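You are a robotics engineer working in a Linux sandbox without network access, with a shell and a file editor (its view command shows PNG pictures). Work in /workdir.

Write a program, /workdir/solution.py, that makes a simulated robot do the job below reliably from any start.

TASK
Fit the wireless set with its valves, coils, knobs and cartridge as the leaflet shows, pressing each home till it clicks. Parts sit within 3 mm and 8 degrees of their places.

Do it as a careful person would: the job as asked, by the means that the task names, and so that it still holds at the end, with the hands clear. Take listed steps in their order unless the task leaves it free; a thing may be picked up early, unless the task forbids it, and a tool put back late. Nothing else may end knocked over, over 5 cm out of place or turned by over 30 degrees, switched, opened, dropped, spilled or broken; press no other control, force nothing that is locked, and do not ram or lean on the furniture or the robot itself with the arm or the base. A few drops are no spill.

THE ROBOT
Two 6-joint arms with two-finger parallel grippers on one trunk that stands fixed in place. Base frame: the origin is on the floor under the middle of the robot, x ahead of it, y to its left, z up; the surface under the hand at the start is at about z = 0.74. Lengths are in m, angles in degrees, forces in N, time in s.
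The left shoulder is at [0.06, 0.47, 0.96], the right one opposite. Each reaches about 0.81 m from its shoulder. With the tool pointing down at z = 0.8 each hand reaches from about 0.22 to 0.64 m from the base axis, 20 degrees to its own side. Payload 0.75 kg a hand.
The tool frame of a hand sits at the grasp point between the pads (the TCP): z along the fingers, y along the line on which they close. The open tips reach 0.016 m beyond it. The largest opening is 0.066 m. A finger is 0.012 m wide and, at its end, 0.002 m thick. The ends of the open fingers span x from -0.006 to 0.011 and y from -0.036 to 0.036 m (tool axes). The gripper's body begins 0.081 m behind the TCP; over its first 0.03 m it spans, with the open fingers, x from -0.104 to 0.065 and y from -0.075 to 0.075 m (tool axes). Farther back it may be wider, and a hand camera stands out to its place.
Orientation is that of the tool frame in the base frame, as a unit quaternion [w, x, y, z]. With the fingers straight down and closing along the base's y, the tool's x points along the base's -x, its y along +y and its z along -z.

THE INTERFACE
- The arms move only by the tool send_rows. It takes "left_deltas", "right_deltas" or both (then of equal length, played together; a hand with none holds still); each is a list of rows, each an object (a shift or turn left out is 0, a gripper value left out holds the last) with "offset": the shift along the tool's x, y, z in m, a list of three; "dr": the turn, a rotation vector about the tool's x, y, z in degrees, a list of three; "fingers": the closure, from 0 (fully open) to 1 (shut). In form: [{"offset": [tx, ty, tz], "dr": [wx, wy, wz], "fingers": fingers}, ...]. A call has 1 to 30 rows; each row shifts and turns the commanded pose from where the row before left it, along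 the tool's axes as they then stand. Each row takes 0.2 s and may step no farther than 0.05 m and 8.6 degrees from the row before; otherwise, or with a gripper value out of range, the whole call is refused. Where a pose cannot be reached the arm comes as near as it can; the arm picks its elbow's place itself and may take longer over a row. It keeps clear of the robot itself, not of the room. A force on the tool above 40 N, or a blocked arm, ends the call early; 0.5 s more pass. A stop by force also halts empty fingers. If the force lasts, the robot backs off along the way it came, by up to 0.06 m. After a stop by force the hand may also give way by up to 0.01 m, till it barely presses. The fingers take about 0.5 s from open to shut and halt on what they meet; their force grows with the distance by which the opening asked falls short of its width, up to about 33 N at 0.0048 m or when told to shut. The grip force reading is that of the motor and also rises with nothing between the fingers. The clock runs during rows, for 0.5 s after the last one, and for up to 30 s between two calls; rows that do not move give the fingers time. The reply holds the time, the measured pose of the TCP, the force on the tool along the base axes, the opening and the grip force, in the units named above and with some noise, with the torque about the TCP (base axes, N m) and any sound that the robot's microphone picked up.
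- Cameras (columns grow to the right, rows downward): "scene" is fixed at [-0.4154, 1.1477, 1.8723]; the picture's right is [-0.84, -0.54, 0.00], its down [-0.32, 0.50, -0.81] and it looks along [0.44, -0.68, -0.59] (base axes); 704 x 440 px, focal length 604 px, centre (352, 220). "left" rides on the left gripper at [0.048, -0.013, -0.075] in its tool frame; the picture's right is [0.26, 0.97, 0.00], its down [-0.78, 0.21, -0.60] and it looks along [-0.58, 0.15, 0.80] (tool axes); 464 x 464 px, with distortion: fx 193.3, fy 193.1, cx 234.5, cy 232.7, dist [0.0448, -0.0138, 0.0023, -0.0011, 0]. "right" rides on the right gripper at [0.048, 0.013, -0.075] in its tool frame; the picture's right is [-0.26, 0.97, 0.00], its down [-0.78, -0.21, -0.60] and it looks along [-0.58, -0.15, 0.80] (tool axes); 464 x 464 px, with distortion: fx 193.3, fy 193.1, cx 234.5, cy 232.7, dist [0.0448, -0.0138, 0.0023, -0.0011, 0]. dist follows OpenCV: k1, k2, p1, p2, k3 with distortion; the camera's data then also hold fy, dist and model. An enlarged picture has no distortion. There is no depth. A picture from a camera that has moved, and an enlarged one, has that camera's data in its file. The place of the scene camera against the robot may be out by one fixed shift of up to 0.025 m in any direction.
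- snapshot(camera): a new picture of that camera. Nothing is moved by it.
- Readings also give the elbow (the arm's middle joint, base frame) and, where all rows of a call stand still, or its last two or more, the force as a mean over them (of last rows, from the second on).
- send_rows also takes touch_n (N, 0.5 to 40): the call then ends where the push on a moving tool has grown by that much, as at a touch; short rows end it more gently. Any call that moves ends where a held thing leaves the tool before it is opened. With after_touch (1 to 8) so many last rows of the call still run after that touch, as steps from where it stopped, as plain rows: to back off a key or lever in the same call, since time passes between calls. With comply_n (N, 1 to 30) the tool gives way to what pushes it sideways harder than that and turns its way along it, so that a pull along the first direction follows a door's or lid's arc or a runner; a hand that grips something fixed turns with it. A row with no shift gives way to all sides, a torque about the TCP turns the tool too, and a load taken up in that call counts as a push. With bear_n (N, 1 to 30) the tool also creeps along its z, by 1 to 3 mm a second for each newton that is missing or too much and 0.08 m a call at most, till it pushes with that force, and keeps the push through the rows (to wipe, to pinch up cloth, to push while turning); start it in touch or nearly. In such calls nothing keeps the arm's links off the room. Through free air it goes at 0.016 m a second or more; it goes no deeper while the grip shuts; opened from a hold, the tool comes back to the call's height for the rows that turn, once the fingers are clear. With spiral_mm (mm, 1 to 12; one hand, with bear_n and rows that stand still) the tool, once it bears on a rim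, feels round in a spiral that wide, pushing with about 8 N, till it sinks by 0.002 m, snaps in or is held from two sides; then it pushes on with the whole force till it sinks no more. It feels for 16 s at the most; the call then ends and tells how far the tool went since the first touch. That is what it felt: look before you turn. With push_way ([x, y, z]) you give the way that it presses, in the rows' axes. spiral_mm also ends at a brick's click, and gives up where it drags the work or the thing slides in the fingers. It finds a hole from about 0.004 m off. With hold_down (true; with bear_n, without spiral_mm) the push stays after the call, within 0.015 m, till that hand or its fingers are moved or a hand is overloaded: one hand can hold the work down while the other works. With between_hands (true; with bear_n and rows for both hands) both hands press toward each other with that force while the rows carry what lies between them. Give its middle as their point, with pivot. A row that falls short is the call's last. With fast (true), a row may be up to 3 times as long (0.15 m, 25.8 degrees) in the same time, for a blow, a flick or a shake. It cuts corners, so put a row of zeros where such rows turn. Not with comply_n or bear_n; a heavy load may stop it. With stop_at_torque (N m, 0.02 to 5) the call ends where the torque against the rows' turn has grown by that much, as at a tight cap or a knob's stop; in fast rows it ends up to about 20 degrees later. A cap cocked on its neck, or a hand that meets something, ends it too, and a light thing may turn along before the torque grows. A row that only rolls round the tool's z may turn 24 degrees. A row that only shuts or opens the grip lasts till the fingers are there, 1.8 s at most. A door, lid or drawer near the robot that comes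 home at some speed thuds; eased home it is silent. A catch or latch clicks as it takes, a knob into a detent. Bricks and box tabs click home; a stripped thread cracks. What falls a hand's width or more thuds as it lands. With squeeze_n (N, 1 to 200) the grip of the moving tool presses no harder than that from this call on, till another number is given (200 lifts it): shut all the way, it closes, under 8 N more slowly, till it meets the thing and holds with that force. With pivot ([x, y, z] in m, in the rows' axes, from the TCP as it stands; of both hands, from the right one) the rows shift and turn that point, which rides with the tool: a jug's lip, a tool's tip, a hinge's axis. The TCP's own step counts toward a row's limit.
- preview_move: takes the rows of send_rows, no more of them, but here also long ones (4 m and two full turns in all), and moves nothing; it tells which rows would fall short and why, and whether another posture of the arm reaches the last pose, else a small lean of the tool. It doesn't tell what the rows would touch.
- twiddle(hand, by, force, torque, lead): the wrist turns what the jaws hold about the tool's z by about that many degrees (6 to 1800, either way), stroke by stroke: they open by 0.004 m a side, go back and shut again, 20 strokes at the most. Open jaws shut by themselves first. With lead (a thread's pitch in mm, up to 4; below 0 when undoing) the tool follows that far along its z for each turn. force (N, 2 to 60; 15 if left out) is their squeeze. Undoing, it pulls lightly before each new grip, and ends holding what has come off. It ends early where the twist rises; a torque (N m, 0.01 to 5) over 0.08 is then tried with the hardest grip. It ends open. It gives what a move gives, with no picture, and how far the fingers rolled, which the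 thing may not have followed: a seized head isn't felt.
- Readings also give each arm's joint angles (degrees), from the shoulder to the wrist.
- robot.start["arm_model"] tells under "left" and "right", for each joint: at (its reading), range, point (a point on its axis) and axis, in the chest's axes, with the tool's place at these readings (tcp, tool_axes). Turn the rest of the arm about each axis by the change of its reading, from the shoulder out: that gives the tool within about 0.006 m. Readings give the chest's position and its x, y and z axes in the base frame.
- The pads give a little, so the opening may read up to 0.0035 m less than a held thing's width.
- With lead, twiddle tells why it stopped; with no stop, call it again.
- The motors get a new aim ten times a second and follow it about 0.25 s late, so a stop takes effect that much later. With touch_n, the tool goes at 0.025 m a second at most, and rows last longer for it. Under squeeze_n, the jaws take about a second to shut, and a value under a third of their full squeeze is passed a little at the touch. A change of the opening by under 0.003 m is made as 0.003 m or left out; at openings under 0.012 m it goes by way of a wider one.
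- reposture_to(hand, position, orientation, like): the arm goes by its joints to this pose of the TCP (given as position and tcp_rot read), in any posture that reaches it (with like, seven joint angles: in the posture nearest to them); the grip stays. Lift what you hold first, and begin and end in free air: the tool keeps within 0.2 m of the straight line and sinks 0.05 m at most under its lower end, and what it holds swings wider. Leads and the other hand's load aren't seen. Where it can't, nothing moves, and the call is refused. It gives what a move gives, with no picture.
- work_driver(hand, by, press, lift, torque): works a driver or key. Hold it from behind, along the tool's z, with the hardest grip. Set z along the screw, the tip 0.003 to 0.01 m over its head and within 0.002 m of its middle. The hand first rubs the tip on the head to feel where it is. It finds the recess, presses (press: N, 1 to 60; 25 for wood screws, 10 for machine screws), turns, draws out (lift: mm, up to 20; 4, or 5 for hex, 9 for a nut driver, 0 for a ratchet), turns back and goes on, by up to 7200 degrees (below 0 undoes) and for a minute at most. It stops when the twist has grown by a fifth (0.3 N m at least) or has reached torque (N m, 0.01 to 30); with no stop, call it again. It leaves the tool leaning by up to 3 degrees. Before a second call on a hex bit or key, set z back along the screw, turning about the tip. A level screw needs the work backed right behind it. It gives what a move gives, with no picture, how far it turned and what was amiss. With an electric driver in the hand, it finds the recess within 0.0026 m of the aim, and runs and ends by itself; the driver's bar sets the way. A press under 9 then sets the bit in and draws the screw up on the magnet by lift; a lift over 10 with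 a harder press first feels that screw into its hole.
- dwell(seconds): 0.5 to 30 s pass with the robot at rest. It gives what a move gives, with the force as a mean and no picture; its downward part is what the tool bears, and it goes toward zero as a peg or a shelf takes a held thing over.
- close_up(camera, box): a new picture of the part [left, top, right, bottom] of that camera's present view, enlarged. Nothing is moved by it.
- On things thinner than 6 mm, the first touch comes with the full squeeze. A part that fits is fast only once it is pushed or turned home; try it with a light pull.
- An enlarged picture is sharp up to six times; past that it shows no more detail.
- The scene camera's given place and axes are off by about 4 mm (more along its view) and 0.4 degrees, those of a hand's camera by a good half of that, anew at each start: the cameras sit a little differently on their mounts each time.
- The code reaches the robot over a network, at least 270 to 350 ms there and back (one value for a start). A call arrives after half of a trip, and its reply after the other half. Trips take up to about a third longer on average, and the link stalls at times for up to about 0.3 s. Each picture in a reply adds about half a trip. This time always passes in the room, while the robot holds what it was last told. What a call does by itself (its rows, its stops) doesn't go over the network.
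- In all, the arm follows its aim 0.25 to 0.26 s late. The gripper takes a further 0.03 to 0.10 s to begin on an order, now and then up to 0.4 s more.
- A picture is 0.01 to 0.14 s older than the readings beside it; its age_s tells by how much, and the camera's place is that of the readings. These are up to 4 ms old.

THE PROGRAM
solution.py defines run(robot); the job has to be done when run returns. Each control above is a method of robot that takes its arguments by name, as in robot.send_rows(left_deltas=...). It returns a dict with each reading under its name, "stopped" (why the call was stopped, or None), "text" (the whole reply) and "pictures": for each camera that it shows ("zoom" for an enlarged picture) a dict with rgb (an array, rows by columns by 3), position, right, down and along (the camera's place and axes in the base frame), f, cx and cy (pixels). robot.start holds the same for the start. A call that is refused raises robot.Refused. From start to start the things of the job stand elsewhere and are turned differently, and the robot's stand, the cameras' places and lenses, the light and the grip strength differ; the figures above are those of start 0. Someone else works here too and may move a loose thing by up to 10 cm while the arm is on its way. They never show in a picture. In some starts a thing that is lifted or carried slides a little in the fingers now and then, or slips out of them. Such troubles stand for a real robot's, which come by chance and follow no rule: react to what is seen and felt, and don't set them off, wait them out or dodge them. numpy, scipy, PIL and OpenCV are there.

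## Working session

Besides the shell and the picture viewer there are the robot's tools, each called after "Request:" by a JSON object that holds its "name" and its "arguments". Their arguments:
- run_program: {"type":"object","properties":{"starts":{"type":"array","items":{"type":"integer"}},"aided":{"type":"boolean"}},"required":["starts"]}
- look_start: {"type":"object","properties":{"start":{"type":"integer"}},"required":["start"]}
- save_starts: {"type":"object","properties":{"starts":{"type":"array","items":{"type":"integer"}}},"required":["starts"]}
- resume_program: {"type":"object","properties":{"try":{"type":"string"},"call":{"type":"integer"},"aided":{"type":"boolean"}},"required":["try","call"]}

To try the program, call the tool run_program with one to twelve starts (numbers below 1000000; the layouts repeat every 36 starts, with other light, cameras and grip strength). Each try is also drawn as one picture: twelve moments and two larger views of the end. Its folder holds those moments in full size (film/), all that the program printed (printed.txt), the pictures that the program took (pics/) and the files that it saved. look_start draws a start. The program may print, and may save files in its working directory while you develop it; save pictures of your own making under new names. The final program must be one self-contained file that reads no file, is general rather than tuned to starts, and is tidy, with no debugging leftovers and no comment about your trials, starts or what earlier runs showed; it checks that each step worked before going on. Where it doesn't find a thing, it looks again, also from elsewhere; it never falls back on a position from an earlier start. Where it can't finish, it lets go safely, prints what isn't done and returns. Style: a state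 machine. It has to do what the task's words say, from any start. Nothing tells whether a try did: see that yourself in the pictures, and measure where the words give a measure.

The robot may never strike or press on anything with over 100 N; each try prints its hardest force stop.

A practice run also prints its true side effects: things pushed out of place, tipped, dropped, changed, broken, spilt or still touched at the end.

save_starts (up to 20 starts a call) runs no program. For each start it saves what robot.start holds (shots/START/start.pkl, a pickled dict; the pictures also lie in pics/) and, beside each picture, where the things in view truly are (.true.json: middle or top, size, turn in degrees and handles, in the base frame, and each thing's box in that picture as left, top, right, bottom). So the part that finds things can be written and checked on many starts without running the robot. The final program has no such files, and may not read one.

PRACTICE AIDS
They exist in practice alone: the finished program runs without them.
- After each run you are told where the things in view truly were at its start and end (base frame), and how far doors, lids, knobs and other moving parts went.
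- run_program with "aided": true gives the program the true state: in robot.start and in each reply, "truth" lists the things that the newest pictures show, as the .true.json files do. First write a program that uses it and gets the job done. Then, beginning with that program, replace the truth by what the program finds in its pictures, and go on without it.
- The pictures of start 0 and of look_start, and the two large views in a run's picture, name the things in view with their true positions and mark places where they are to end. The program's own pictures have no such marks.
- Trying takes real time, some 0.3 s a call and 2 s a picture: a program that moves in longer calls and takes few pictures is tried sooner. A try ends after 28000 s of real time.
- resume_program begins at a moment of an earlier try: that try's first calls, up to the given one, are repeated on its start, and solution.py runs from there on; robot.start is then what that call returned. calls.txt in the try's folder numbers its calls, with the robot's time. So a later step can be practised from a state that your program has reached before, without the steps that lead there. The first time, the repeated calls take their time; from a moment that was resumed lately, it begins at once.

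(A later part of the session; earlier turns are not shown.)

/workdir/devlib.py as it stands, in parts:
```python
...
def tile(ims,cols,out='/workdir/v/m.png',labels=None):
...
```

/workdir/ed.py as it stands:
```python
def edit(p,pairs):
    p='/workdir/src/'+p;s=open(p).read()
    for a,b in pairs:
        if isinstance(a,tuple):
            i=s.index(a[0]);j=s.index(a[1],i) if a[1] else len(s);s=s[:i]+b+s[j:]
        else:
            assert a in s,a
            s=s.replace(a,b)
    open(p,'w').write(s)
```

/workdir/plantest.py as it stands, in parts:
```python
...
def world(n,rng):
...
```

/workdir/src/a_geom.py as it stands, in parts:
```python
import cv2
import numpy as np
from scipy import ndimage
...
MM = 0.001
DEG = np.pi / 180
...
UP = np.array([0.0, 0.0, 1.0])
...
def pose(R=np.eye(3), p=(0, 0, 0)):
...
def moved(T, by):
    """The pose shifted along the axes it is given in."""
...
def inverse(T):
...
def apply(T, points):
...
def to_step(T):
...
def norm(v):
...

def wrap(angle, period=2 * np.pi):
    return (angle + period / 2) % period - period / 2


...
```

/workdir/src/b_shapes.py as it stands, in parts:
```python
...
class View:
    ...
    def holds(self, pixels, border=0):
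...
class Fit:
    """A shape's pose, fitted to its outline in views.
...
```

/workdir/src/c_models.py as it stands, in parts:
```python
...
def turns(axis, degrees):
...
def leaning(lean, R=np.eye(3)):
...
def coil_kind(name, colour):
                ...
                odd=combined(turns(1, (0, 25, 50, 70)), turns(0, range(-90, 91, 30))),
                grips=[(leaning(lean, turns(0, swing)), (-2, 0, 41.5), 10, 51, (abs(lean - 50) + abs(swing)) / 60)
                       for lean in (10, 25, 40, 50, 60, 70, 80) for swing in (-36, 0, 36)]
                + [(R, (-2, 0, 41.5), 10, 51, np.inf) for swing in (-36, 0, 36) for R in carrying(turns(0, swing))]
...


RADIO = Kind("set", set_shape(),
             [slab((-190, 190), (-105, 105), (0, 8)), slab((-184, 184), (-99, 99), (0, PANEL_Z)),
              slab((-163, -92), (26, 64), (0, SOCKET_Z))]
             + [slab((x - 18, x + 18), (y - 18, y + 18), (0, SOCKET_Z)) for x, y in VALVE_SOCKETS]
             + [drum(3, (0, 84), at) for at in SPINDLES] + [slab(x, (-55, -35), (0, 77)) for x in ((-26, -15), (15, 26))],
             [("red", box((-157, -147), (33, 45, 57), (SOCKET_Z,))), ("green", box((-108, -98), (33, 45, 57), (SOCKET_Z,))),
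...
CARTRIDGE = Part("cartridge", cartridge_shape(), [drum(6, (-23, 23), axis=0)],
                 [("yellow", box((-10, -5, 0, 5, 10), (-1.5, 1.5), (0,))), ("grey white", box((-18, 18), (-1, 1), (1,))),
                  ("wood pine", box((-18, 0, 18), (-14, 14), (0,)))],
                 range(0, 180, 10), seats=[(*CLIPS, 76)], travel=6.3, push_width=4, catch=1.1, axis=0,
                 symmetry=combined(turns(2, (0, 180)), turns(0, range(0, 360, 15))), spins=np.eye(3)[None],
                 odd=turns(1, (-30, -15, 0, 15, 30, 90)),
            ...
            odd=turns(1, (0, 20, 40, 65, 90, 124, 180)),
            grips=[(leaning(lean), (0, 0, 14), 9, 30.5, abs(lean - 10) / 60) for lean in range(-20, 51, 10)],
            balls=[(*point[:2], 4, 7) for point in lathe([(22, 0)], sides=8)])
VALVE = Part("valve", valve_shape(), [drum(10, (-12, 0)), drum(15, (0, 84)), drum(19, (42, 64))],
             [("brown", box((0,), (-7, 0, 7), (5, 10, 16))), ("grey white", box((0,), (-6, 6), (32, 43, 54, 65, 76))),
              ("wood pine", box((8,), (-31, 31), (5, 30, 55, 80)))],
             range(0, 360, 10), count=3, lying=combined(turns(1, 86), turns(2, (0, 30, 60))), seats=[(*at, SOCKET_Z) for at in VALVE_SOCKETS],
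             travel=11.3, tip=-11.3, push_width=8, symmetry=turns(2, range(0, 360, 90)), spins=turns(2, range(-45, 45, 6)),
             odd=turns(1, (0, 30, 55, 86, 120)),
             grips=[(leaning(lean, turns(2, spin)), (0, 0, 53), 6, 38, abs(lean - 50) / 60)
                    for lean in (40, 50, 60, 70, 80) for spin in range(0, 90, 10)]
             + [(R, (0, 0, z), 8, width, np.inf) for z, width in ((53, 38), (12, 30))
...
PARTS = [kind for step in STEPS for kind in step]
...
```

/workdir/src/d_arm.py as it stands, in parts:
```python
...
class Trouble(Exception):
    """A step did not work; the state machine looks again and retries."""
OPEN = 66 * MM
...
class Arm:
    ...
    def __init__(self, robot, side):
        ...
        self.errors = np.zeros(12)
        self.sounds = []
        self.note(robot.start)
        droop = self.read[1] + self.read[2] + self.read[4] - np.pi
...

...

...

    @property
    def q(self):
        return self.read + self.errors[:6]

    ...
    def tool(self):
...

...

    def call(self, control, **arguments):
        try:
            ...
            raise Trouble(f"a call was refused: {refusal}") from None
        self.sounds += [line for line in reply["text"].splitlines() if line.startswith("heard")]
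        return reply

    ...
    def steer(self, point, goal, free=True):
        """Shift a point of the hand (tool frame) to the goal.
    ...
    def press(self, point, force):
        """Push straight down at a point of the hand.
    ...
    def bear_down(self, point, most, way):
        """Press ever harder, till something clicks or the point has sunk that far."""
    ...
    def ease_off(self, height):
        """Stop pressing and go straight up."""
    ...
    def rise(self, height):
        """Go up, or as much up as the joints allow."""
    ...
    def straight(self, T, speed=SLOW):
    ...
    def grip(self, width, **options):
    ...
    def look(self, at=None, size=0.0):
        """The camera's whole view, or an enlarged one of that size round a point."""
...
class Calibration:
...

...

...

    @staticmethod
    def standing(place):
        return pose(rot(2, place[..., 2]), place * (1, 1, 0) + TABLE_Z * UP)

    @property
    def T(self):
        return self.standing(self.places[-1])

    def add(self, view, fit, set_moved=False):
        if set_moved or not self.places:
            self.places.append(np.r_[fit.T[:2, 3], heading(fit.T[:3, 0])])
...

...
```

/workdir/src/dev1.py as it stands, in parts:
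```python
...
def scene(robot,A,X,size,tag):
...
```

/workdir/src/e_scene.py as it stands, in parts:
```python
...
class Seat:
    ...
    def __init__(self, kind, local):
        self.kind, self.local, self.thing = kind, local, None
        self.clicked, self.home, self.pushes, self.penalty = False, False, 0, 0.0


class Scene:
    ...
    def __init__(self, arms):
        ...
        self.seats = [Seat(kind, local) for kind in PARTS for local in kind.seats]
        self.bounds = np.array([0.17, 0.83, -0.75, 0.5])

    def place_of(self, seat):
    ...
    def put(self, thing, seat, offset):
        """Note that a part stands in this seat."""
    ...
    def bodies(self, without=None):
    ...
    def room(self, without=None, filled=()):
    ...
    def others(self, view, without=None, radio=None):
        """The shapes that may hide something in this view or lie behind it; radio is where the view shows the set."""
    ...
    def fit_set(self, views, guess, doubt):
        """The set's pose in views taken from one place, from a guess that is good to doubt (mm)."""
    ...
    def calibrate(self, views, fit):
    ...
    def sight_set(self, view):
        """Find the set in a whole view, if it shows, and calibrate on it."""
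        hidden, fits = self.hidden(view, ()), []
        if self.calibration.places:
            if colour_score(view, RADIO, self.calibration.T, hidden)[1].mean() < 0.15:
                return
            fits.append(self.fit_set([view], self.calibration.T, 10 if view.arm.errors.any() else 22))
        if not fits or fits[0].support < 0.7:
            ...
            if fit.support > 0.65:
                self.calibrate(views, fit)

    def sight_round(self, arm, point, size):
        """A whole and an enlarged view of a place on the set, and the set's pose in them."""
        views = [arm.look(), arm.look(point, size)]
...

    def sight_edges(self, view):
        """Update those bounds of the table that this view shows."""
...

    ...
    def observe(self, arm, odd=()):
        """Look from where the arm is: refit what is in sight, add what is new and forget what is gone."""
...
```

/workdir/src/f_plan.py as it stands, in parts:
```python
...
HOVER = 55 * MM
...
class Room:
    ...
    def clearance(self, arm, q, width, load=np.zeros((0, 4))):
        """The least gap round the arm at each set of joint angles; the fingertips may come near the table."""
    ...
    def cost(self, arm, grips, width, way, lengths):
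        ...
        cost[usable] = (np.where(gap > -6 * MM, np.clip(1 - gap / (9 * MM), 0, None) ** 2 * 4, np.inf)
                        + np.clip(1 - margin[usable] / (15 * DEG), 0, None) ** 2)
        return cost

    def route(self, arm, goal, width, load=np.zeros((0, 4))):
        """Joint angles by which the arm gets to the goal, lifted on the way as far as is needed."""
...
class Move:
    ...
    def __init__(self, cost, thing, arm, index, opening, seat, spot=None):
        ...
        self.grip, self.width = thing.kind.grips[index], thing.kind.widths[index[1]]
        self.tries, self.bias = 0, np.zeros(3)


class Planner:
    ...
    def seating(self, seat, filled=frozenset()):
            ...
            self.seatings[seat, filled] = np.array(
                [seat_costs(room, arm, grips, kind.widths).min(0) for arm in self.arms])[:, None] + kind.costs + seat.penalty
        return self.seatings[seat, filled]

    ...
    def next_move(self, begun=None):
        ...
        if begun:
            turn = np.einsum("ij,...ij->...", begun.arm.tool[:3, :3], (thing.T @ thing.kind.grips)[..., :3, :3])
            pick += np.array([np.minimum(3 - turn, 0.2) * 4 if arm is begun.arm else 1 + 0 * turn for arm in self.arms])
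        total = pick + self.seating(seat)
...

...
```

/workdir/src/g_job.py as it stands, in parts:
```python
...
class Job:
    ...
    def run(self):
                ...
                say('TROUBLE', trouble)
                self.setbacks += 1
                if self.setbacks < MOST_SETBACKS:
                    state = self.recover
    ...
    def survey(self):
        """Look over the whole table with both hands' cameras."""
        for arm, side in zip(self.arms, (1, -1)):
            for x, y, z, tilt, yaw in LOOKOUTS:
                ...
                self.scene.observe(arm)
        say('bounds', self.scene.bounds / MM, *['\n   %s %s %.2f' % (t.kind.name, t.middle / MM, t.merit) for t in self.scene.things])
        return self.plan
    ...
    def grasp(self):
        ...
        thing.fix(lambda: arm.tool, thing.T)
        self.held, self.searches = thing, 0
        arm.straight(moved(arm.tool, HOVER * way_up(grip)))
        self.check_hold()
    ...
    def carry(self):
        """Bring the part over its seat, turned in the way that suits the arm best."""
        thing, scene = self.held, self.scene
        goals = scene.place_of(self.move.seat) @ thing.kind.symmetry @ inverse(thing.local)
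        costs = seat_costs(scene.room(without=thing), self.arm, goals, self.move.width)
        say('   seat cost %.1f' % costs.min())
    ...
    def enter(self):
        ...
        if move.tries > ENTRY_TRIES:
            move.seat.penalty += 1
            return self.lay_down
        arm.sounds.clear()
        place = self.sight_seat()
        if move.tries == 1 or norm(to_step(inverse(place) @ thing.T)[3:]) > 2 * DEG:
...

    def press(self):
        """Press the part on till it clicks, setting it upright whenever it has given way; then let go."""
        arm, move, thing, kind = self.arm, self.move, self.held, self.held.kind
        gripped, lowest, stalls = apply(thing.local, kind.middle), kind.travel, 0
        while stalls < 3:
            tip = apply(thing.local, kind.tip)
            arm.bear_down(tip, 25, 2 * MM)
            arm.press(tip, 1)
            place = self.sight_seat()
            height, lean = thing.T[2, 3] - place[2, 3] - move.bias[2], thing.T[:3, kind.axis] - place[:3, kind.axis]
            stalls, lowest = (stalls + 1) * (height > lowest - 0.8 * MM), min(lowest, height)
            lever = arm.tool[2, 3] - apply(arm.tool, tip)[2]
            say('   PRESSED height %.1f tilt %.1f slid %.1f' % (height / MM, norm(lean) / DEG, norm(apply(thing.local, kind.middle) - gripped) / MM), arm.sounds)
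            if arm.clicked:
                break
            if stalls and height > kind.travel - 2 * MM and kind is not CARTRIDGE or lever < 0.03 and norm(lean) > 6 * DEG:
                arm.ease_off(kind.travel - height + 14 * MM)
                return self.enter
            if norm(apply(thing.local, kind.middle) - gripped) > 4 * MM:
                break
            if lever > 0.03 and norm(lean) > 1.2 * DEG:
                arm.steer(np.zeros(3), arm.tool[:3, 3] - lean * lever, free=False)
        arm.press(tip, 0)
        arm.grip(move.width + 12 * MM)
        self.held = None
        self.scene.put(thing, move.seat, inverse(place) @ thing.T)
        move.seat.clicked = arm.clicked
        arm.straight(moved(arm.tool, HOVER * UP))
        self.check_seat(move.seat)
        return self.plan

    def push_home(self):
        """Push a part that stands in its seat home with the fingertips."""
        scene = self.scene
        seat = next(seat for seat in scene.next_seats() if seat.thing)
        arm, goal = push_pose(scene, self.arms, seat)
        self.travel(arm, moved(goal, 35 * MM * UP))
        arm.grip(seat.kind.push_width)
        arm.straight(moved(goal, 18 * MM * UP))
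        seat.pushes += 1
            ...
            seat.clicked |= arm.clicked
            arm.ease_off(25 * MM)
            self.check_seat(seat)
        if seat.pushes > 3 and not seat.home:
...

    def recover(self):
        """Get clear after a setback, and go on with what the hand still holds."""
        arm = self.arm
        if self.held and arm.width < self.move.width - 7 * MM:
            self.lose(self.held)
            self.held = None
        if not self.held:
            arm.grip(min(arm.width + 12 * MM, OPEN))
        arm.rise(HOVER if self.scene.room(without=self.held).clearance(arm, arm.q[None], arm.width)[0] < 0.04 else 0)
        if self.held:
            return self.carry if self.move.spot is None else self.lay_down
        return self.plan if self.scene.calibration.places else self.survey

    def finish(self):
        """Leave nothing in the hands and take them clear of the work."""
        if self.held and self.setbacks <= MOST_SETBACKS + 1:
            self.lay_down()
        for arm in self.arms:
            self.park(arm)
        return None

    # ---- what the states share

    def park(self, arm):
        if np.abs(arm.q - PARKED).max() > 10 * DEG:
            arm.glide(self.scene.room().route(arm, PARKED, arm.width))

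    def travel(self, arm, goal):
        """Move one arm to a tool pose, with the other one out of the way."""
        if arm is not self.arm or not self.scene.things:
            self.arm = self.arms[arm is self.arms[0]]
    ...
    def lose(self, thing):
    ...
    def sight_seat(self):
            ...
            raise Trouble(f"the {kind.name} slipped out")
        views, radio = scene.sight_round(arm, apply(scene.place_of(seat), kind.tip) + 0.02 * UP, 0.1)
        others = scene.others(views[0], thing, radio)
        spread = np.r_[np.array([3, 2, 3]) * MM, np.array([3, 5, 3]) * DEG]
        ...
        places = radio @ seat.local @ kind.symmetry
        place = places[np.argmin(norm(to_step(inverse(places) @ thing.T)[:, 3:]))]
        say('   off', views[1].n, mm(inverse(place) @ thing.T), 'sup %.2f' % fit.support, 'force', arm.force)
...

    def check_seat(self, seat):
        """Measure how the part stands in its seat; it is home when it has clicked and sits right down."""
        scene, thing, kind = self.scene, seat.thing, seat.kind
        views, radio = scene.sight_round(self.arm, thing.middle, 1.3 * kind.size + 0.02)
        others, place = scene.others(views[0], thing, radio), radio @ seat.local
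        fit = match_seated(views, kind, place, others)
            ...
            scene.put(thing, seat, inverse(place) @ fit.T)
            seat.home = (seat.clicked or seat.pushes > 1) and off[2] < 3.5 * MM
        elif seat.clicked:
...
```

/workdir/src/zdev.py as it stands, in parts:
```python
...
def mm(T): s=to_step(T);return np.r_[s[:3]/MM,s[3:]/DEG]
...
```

View /workdir/v/m.png

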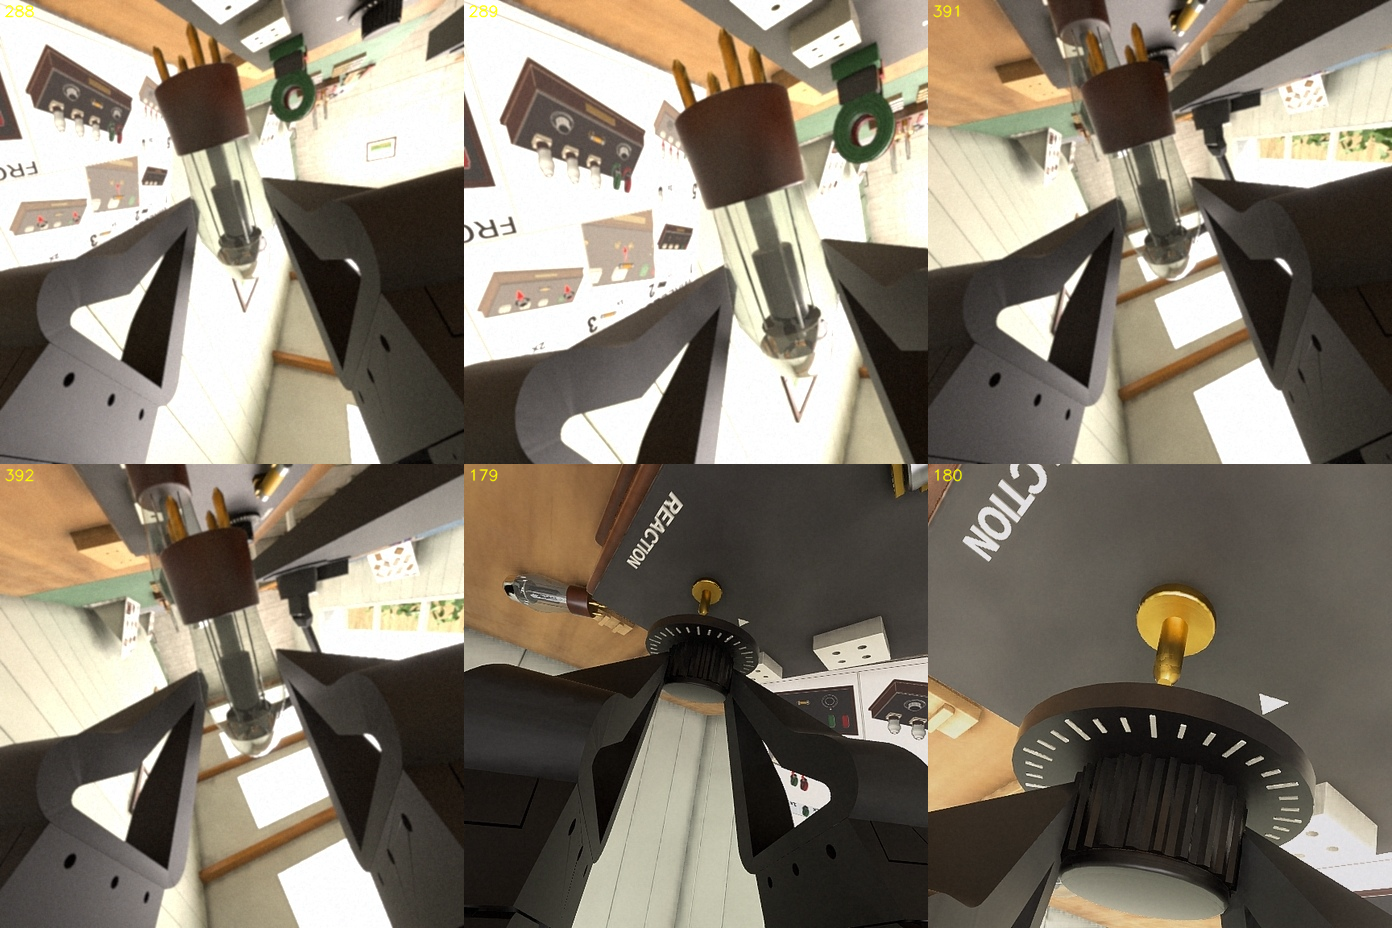

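```bash
cd /workdir && cat > p1.py <<'E'
from ed import edit
edit('c_models.py',[
("""(-2, 0, 41.5), 10, 51, (abs(lean - 50) + abs(swing)) / 60)
                       for lean in (10, 25, 40, 50, 60, 70, 80) for swing in (-36, 0, 36)]""",
"""(-2, 0, 41.5), 10, 51, ((lean - 45) / 30) ** 2 + abs(swing) / 60)
                       for lean in (10, 25, 40, 50, 60, 70) for swing in (-36, 0, 36)]"""),
("""(0, 0, 53), 6, 38, abs(lean - 50) / 60)
                    for lean in (40, 50, 60, 70, 80) for spin""","""(0, 0, 53), 6, 38, ((lean - 50) / 22) ** 2)
                    for lean in (40, 50, 60, 70) for spin"""),
("9, 30.5, abs(lean - 10) / 60)","9, 30.5, ((lean - 10) / 35) ** 2)"),
])
edit('d_arm.py',[
("        self.sounds = []\n","        self.clicked, self.mishaps = False, []\n"),
(("    @property\n    def clicked","    def call"),""),
("""        self.sounds += [line for line in reply["text"].splitlines() if line.startswith("heard")]
""","""        for line in reply["text"].splitlines():
            for sound in re.findall("snap|click|pop", line) if line.startswith("heard") else ():
                self.clicked = sound != "pop"
"""),
])
edit('a_geom.py',[("import cv2\n","import re\n\nimport cv2\n")])
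edit('f_plan.py',[
("""                        + np.clip(1 - margin[usable] / (15 * DEG), 0, None) ** 2)
""","""                        + np.clip(1 - margin[usable] / (15 * DEG), 0, None) ** 2)
        for T in arm.mishaps:
            cost += (norm(grips[..., :3, 3] - T[:3, 3]) < 0.08) & (likeness_of_turns(grips, T) > np.cos(18 * DEG))
"""),
(" + kind.costs + seat.penalty"," + kind.costs"),
("""            turn = np.einsum("ij,...ij->...", begun.arm.tool[:3, :3], (thing.T @ thing.kind.grips)[..., :3, :3])
            pick += np.array([np.minimum(3 - turn, 0.2) * 4 if""","""            turn = likeness_of_turns(thing.T @ thing.kind.grips, begun.arm.tool)
            pick += np.array([np.minimum(1 - turn, 0.1) * 8 if"""),
("        self.tries, self.bias = 0, np.zeros(3)\n","        self.tries, self.setbacks, self.bias = 0, 0, np.zeros(3)\n        self.radio, self.entered = None, False\n"),
])
edit('a_geom.py',[
("def wrap(",'''def likeness_of_turns(A, B):
    """The cosine of the angle between the turns of two poses."""
    return (np.sum(A[..., :3, :3] * B[..., :3, :3], (-1, -2)) - 1) / 2


def wrap('''),
])
edit('e_scene.py',[
("self.clicked, self.home, self.pushes, self.penalty = False, False, 0, 0.0","self.clicked, self.home, self.pushes = False, False, 0"),
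(("    def sight_round","    def sight_edges"),'''    def sight_round(self, arm, point, size, last=None):
        """A whole and an enlarged view of a place on the set, and the set's pose in them.

        last is the pose as it was just seen from nearby; it stands where little of the set shows.
        """
        views = [arm.look(), arm.look(point, size)]
        if last is not None:
            spread, frame = np.repeat([1.5 * MM, 0.6 * DEG], 3), pose(p=point)
            fit = Fit(views, RADIO.shape, last, spread, self.others(views[0], RADIO, last), 2.5 * MM, frame)
            say('   set tracked', views[0].n, mm(inverse(frame) @ fit.T @ inverse(last) @ frame), '%.2f %d' % (fit.support, fit.count))
            if fit.support > 0.6:
                return views, fit.T
        fit = self.fit_set(views, self.calibration.T, 7)
        if fit.support < 0.6:
            fit = max(fit, self.fit_set(views, self.calibration.T, 14), key=merit)
        say('   set', views[0].n, mm(inverse(self.calibration.T) @ fit.T), '%.2f %d' % (fit.support, fit.count))
        if fit.count > 50 and fit.support > (0.6 if fit.count < 120 else 0.45):
            return views, fit.T
        if last is None:
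            raise Trouble("the set is not where it was")
        return views, last

'''),
])
edit('g_job.py',[
("""                self.setbacks += 1
                if self""","""                self.arm.mishaps.append(self.arm.tool)
                self.setbacks += 1
                if self"""),
("""        thing, scene = self.held, self.scene
        goals =""","""        thing, scene = self.held, self.scene
        self.move.radio = None
        goals ="""),
("""            move.seat.penalty += 1
            return self.lay_down
        arm.sounds.clear()
""","""            arm.mishaps.append(arm.tool)
            return self.lay_down
"""),
("        self.held, self.searches = thing, 0\n","        self.held, self.searches, arm.clicked = thing, 0, False\n"),
(("    def press(self):","    def push_home"),'''    def press(self):
        """Press the part on till it clicks, setting it upright whenever it has given way."""
        arm, move, thing, kind = self.arm, self.move, self.held, self.held.kind
        gripped, lowest, stalls = apply(thing.local, kind.middle), kind.travel, 0
        while stalls < 3:
            tip = apply(thing.local, kind.tip)
            arm.bear_down(tip, 25, 2 * MM)
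            arm.press(tip, 1)
            place = self.sight_seat()
            height, lean = thing.T[2, 3] - place[2, 3] - move.bias[2], thing.T[:3, kind.axis] - place[:3, kind.axis]
            stalls, lowest = (stalls + 1) * (height > lowest - 0.8 * MM), min(lowest, height)
            lever = arm.tool[2, 3] - apply(arm.tool, tip)[2]
            move.entered = height < kind.travel - 2 * MM or kind is CARTRIDGE
            say('   PRESSED height %.1f tilt %.1f slid %.1f' % (height / MM, norm(lean) / DEG, norm(apply(thing.local, kind.middle) - gripped) / MM), arm.clicked)
            if arm.clicked:
                break
            if stalls and not move.entered or lever < 0.03 and norm(lean) > 6 * DEG:
                move.entered = False
                arm.ease_off(kind.travel - height + 14 * MM)
                return self.enter
            if norm(apply(thing.local, kind.middle) - gripped) > 4 * MM and move.entered:
                break
            if lever > 0.03 and norm(lean) > 1.2 * DEG:
                arm.steer(np.zeros(3), arm.tool[:3, 3] - lean * lever, free=False)
        arm.press(tip, 0)
        return self.let_go

    def let_go(self):
        """Leave the part standing in its seat, and see how it stands."""
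        arm, move, seat, thing = self.arm, self.move, self.move.seat, self.held
        self.scene.put(thing, seat, inverse(move.radio @ seat.local) @ thing.T)
        self.held = None
        arm.grip(move.width + 12 * MM)
        arm.straight(moved(arm.tool, HOVER * UP))
        seat.clicked = arm.clicked
        self.check_seat(seat, move.radio)
        return self.plan

'''),
("            arm.sounds.clear()\n","            arm.clicked = False\n"),
("""            arm.ease_off(25 * MM)
            self.check_seat(seat)""","""            arm.ease_off(25 * MM)
            self.check_seat(seat, place @ inverse(seat.local))"""),
(("    def recover(self):","    def finish"),'''    def recover(self):
        """Get clear after a setback, and go on with what the hand still holds."""
        arm, move = self.arm, self.move
        if self.held and (move.entered or arm.clicked and move.radio is not None):
            return self.let_go
        if self.held and arm.width < move.width - 7 * MM:
            self.lose(self.held)
            self.held = None
        if not self.held:
            arm.grip(min(arm.width + 12 * MM, OPEN))
        arm.rise(HOVER if self.scene.room(without=self.held).clearance(arm, arm.q[None], arm.width)[0] < 0.04 else 0)
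        if not self.scene.calibration.places:
            return self.survey
        if self.scene.doubted:
            return self.relocate
        if not self.held:
            return self.plan
        move.setbacks += 1
        return self.carry if move.spot is None and move.setbacks < 3 else self.lay_down

    def relocate(self):
        """Look for the set from higher up."""
        self.scene.doubted = False
        for arm, goal in self.lookouts([self.arm] if self.held else self.arms):
            self.travel(arm, goal)
            if self.scene.sight_set(arm.look()):
                break
        return self.recover

'''),
(("        for arm, side in zip(self.arms, (1, -1)):","        say('bounds'"),'''        for arm, goal in self.lookouts(self.arms):
            self.travel(arm, goal)
            self.scene.observe(arm)
'''),
("    def park(self, arm):",'''    @staticmethod
    def lookouts(arms):
        """Tool poses from which these arms' cameras overlook their side of the table."""
        for arm in arms:
            side = np.sign(arm.shoulder[1])
            for x, y, z, tilt, yaw in LOOKOUTS:
                y = side * y - (0.06 if y > 0.2 else 0.03) * (side < 0)
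                yield arm, pose(leaning(tilt, turns(2, side * yaw)), (x, y, z))

    def park(self, arm):'''),
("""        views, radio = scene.sight_round(arm, apply(scene.place_of(seat), kind.tip) + 0.02 * UP, 0.1)
""","""        views, radio = scene.sight_round(arm, apply(scene.place_of(seat), kind.tip) + 0.02 * UP, 0.1, self.move.radio)
        self.move.radio = radio
"""),
("place = places[np.argmin(norm(to_step(inverse(places) @ thing.T)[:, 3:]))]","place = places[np.argmax(likeness_of_turns(places, thing.T))]"),
("def check_seat(self, seat):","def check_seat(self, seat, radio=None):"),
("1.3 * kind.size + 0.02)\n        others, place","1.3 * kind.size + 0.02, radio)\n        others, place"),
("seat.home = (seat.clicked or seat.pushes > 1) and off[2] < 3.5 * MM","seat.home = seat.clicked and off[2] < 6 * MM or seat.pushes > 2 and off[2] < 1.5 * MM"),
])
edit('e_scene.py',[
("        self.bounds = np.array([0.17, 0.83, -0.75, 0.5])\n","        self.bounds, self.doubted = np.array([0.17, 0.83, -0.75, 0.5]), False\n"),
("""        if last is None:
            raise""","""        if last is None:
            self.doubted = True
            raise"""),
('"""Find the set in a whole view, if it shows, and calibrate on it."""','"""Find the set in a whole view and calibrate on it; tells whether it showed."""'),
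("mean() < 0.15:\n                return\n","mean() < 0.15:\n                return False\n"),
("                self.calibrate(views, fit)\n","                self.calibrate(views, fit)\n                return True\n        return False\n"),
])
E
python3 p1.py && ./build.sh && cat plantest.py && python3 plantest.py 2>&1 | tail -50
```

```text
from devlib import *
import time
NM={'radio valve':VALVE,'tuning knob':KNOB,'yellow cartridge':CARTRIDGE,**{k.name:k for k in PARTS+BLOCKS}}
def world(n,rng):
    class Rb: start=pickle.load(open(f'shots/{n%36}/start.pkl','rb'))
    arms=[Arm(Rb,s) for s in('left','right')];sc=Scene(arms);sc.bounds=np.array([.2,.85,-.7,.48]);TR=truth(n)
    def add(kind,T): t=Thing(kind);t.fix(lambda:np.eye(4),T);sc.things.append(t)
    for t in TR:
        c=np.array(t['centre'])
        if t['name']=='wireless set': sc.calibration.places=[np.r_[c[:2],t['yaw']*DEG]]
        elif 'leaflet' in t['name']: add(LEAFLET,pose(rot(2,(t['yaw']+90)*DEG),[c[0],c[1],.74])@shift(-.096))
        elif t['name'] in NM and NM[t['name']] in BLOCKS: add(NM[t['name']],pose(rot(2,(t['yaw']+(90 if 'rest' in t['name'] else 0))*DEG),[c[0],c[1],.74]))
    for t in TR:
        k=NM.get(t['name']);c=np.array(t['centre'])
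        if k in PARTS:
            room=sc.room();best=None
            for _ in range(20):
                h=(t['yaw']*DEG if k is not VALVE else rng.uniform(0,7));T=moved(k.resting(rot(2,h)@k.lying[0]@(rot(2,rng.uniform(0,7)) if k is VALVE else np.eye(3))),c*(1,1,0))
                g=room.gaps(apply(T,k.shape.corners)).min()
                if best is None or g>best[0]: best=(g,T)
                if g>0: break
            add(k,best[1]);sc.bounds[2]=min(sc.bounds[2],apply(best[1],k.shape.corners)[:,1].min()-.01)
    return arms,sc
if __name__=='__main__':
  rng=np.random.default_rng(0)
  for n in map(int,sys.argv[1:]) if len(sys.argv)>1 else range(36):
    arms,sc=world(n,rng);o=[];t0=time.time()
    for step in STEPS:
        for _ in range(10):
            things=[t for k in step for t in sc.loose(k)];seats=[s for s in sc.seats if s.kind in step and not s.thing]
            if not things or not seats: break
            try: m=Planner(sc,arms,things,seats).next_move()
            except Trouble as e: o.append('FAIL '+str(e));break
            lean=np.arccos(-m.grip[2,2])/DEG
            o.append('%s%s%s%d:%.1f'%('>' if m.spot is not None else '',m.thing.kind.name[0].upper(),m.arm.side[0],round(lean),m.cost))
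            if m.spot is not None: m.thing.fix(lambda:np.eye(4),m.spot)
            else: m.thing.fix(lambda:np.eye(4),sc.place_of(m.seat));m.thing.seat=m.seat;m.seat.thing=m.thing
    print(n,*o,'%.0fs'%(time.time()-t0))
0 Cr15:1.4 Kl10:0.0 Kl30:0.5 Gl70:5.4 Rl50:0.0 Vr50:0.0 Vr50:0.1 Vr60:0.8 2s
1 Cr0:0.7 Kl10:0.0 Kl40:0.9 >Gl110:2.0 Gl50:0.0 >Rl106:12.4 Rl50:0.0 Vr50:0.0 Vr50:0.2 Vr50:0.2 3s
2 Cr0:0.7 Kl30:0.3 Kr40:1.0 Rr50:0.1 FAIL no way to fit the green coil Vr50:0.0 Vr60:0.2 Vr60:0.2 3s
3 Cr0:0.7 Kl10:0.0 Kr20:0.1 Gl60:0.5 Rl50:0.0 Vr50:0.0 Vr70:0.8 >Vr70:2.2 Vr50:0.1 5s
4 Cr0:0.7 Kl20:0.1 >Kl30:4.0 Kr30:1.0 Rl60:1.0 >Gr66:2.8 Gr50:0.3 Vr50:0.0 Vr50:0.1 Vr50:0.0 4s
5 Cr0:0.7 Kl10:0.0 Kl40:0.8 >Rl70:3.7 Rr70:1.6 >Gl110:3.6 Gr70:1.6 Vr50:0.1 >Vr130:2.1 Vr50:0.0 >Vr70:8.3 Vr50:0.0 8s
6 Cr15:0.7 Kl10:0.0 Kl20:0.3 Rl50:0.0 >Gl106:12.2 Gl50:0.2 Vr60:0.4 Vr50:0.2 >Vr110:3.5 Vr60:0.8 4s
7 Cr0:0.7 Kl10:0.0 Kl30:0.8 Rl50:0.2 >Gl90:9.7 Gl50:0.2 Vr60:0.2 Vr60:0.2 >Vr90:14.1 Vr50:0.0 4s
8 Cr0:0.8 Kl10:0.0 Kl40:0.9 Rl59:0.7 FAIL no way to fit the green coil Vr60:0.5 Vr50:0.0 Vr70:1.7 3s
9 Cr15:1.1 Kr10:0.0 FAIL no way to fit the knob Gl60:0.3 Rl50:0.0 Vr60:1.7 >Vr90:2.0 Vr50:0.0 >Vr90:2.7 Vr50:0.0 5s
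10 Cr0:0.7 Kl10:0.0 Kr30:1.1 >Rl90:2.1 Rl50:0.0 >Gr90:3.7 Gr50:0.0 Vr50:0.6 >Vr90:2.4 Vr50:0.0 >Vr70:2.1 Vr50:0.0 6s
11 Cr15:0.7 Kl20:0.1 Kr30:0.4 Rl66:1.2 FAIL no way to fit the green coil Vr50:0.0 Vr50:0.1 Vr60:2.0 2s
12 Cr21:2.9 Kl10:0.0 >Kl10:2.1 Kr10:0.0 Gl50:0.1 >Rl50:8.5 Rl50:0.0 Vr50:0.0 Vr50:0.0 Vr60:1.5 3s
13 Cr0:0.7 Kl10:0.0 Kl40:1.1 Gl59:2.6 Rl60:0.3 Vr70:2.0 >Vr90:2.1 Vr50:0.0 Vr50:0.0 4s
14 Cr0:0.7 Kl10:0.0 Kl40:1.3 Gl50:0.0 Rl52:1.5 Vr70:0.8 Vr70:1.3 Vr50:6.0 2s
15 Cr15:2.5 Kl10:0.0 Kl30:0.4 >Rl90:3.7 Rl59:1.6 >Gl106:5.1 Gl59:0.7 >Vr90:2.4 Vr50:0.0 >Vr90:2.1 Vr50:0.0 >Vr130:2.5 Vr50:0.0 9s
16 Cr0:0.7 Kl10:0.0 Kl40:0.8 >Gl106:2.2 Gl50:0.0 >Rl130:4.3 Rl50:0.0 Vr70:1.4 Vr60:1.2 >Vr110:3.9 Vl50:0.0 5s
17 Cr15:1.4 Kr10:0.1 Kl20:0.1 Gl60:1.2 >Rr90:2.1 Rl50:0.1 Vr70:1.5 Vr60:5.0 >Vr90:6.3 Vr50:0.0 4s
18 Cr15:0.7 Kl10:0.0 Kl40:0.8 Gl66:1.0 >Rr110:2.4 Rr50:0.2 Vr50:0.0 >Vr90:2.3 Vr50:0.0 >Vr70:2.2 Vr50:0.0 6s
19 Cr0:0.7 Kl10:0.0 Kr30:0.8 Rl50:0.0 >Gl90:6.4 Gl50:0.2 Vr50:0.0 Vr70:1.8 >Vr90:2.5 Vr50:0.0 4s
20 Cr15:0.7 Kl10:0.0 Kr20:0.7 >Gl90:2.1 Gl50:0.0 >Rl110:3.3 Rl50:0.0 Vr50:0.0 Vr60:0.7 >Vr130:2.2 Vr50:0.1 5s
21 Cr25:1.5 Kl20:0.1 >Kl50:7.0 Kr10:0.0 Rl66:1.7 Gl60:0.9 Vr50:0.0 Vr60:0.6 Vr50:1.5 3s
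22 Cr15:1.9 Kl20:0.2 >Kl10:2.4 Kr10:0.2 Gl50:0.1 Rl50:0.0 Vr50:0.0 Vr50:0.1 >Vr130:2.3 Vr50:0.0 4s
23 Cr15:0.8 Kl20:0.1 >Kl10:2.1 Kr10:0.0 >Gl110:2.3 Gr50:0.0 >Rl110:2.3 Rr50:0.0 Vr60:0.6 Vr50:0.0 >Vr110:2.5 Vl50:0.0 6s
24 Cr15:0.8 Kl10:0.0 Kl50:1.8 Rl50:0.7 >Gl110:2.1 Gl50:0.0 Vr50:1.4 Vr70:1.2 >Vr110:6.4 Vr50:0.0 4s
25 Cr0:0.7 Kl30:0.5 Kr40:1.1 Gl50:0.0 FAIL no way to fit the red coil Vr50:0.1 Vr70:1.3 >Vr110:2.1 Vr50:0.0 4s
26 Cr15:1.0 Kl10:0.0 Kr50:2.0 Rl59:1.2 >Gl121:2.6 Gl50:0.2 Vr50:0.0 Vr60:0.2 >Vr110:2.3 Vr50:0.1 4s
27 Cr15:2.9 Kl10:0.0 Kl30:0.5 Gl50:0.0 >Rl90:3.4 Rl50:0.0 Vr50:0.1 Vr50:0.2 Vr40:5.2 3s
28 Cr0:0.7 Kl20:0.1 Kr30:0.9 >Gl110:2.2 Gr50:0.0 Rl60:2.0 Vr50:0.0 Vr50:0.0 Vr70:0.9 3s
29 Cr0:0.7 Kr20:0.2 Kl30:0.4 Gl74:2.0 Rl66:13.3 Vr50:0.1 Vr60:0.4 >Vr90:2.8 Vr50:0.1 3s
30 Cr0:0.7 Kl10:0.0 Kr10:0.0 Gl50:0.0 >Rl90:2.2 Rl50:0.0 Vr50:0.0 Vr50:0.0 Vr70:1.0 3s
31 Cr15:0.7 Kl10:0.0 Kl30:0.7 Gl50:0.0 Rl50:0.0 >Vr70:2.0 Vr50:0.0 >Vr70:2.2 Vr50:0.0 >Vr70:3.3 Vr50:0.1 9s
32 Cr0:0.7 Kl10:0.0 FAIL no way to fit the knob Gl50:0.5 Rl50:0.2 Vr70:1.2 >Vr90:2.5 Vr50:0.0 >Vr110:4.7 Vr50:0.0 6s
33 Cr0:0.7 Kl10:0.0 Kl40:0.8 Rl70:0.9 Gl52:2.0 Vr60:1.4 Vr50:1.8 Vr40:1.9 3s
34 Cr15:0.7 Kl10:0.0 Kl50:1.7 Gl50:0.0 Rl50:0.0 Vr50:0.0 Vr50:0.2 >Vr90:2.4 Vr60:0.4 4s
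35 Cr15:0.7 Kl10:0.0 Kr30:0.8 Gl59:1.1 >Rr74:2.2 Rr50:0.0 Vr50:0.2 Vr60:0.7 >Vr90:2.5 Vr50:0.0 5s
```

```bash
cd /workdir && cat > t2.py <<'E'
from plantest import *
import cv2
def top(sc,arms,hi=None,S=420):
    im=np.full((int(.8*S),int(1.4*S),3),255,'u1')
    P=lambda p:np.stack([(0.65-p[...,1])*S,(0.92-p[...,0])*S],-1).astype(np.int32)
    for k,T in sc.bodies():
        c=cv2.convexHull(P(apply(T,k.shape.corners)))
        col={'set':(120,120,120),'leaflet':(220,220,200),'red coil':(255,0,0),'green coil':(0,160,0),'knob':(0,0,0),'valve':(120,60,200),'cartridge':(220,170,0)}.get(k.name,(230,190,120))
        cv2.fillConvexPoly(im,c,col)
        if k in(VALVE,) or 'coil' in k.name and k in PARTS: cv2.circle(im,tuple(P(T[:3,3]).tolist()),3,(0,200,255),-1)
    for s in sc.seats: cv2.circle(im,tuple(P(sc.place_of(s)[:3,3]).tolist()),4,{'red coil':(255,0,0),'green coil':(0,200,0),'knob':(0,0,0),'valve':(255,255,255)}.get(s.kind.name,(255,200,0)),-1)
    for a in arms:
        for r in(.6,.7): cv2.circle(im,tuple(P(a.shoulder).tolist()),int(r*S),(0,150,255),1)
    cv2.line(im,tuple(P(np.array([.17,.65])).tolist()),tuple(P(np.array([.17,-.75])).tolist()),(0,0,0))
    return im
if __name__=='__main__':
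  rng=np.random.default_rng(0);ims=[];L=[]
  for n in range(36):
    arms,sc=world(n,rng)
    if n in map(int,sys.argv[1:]): ims.append(top(sc,arms));L.append(n)
  tile(ims,3,labels=L)
E
python3 t2.py 2 8 9 11 25 29 32 6 7
```

```text
(no output)
```

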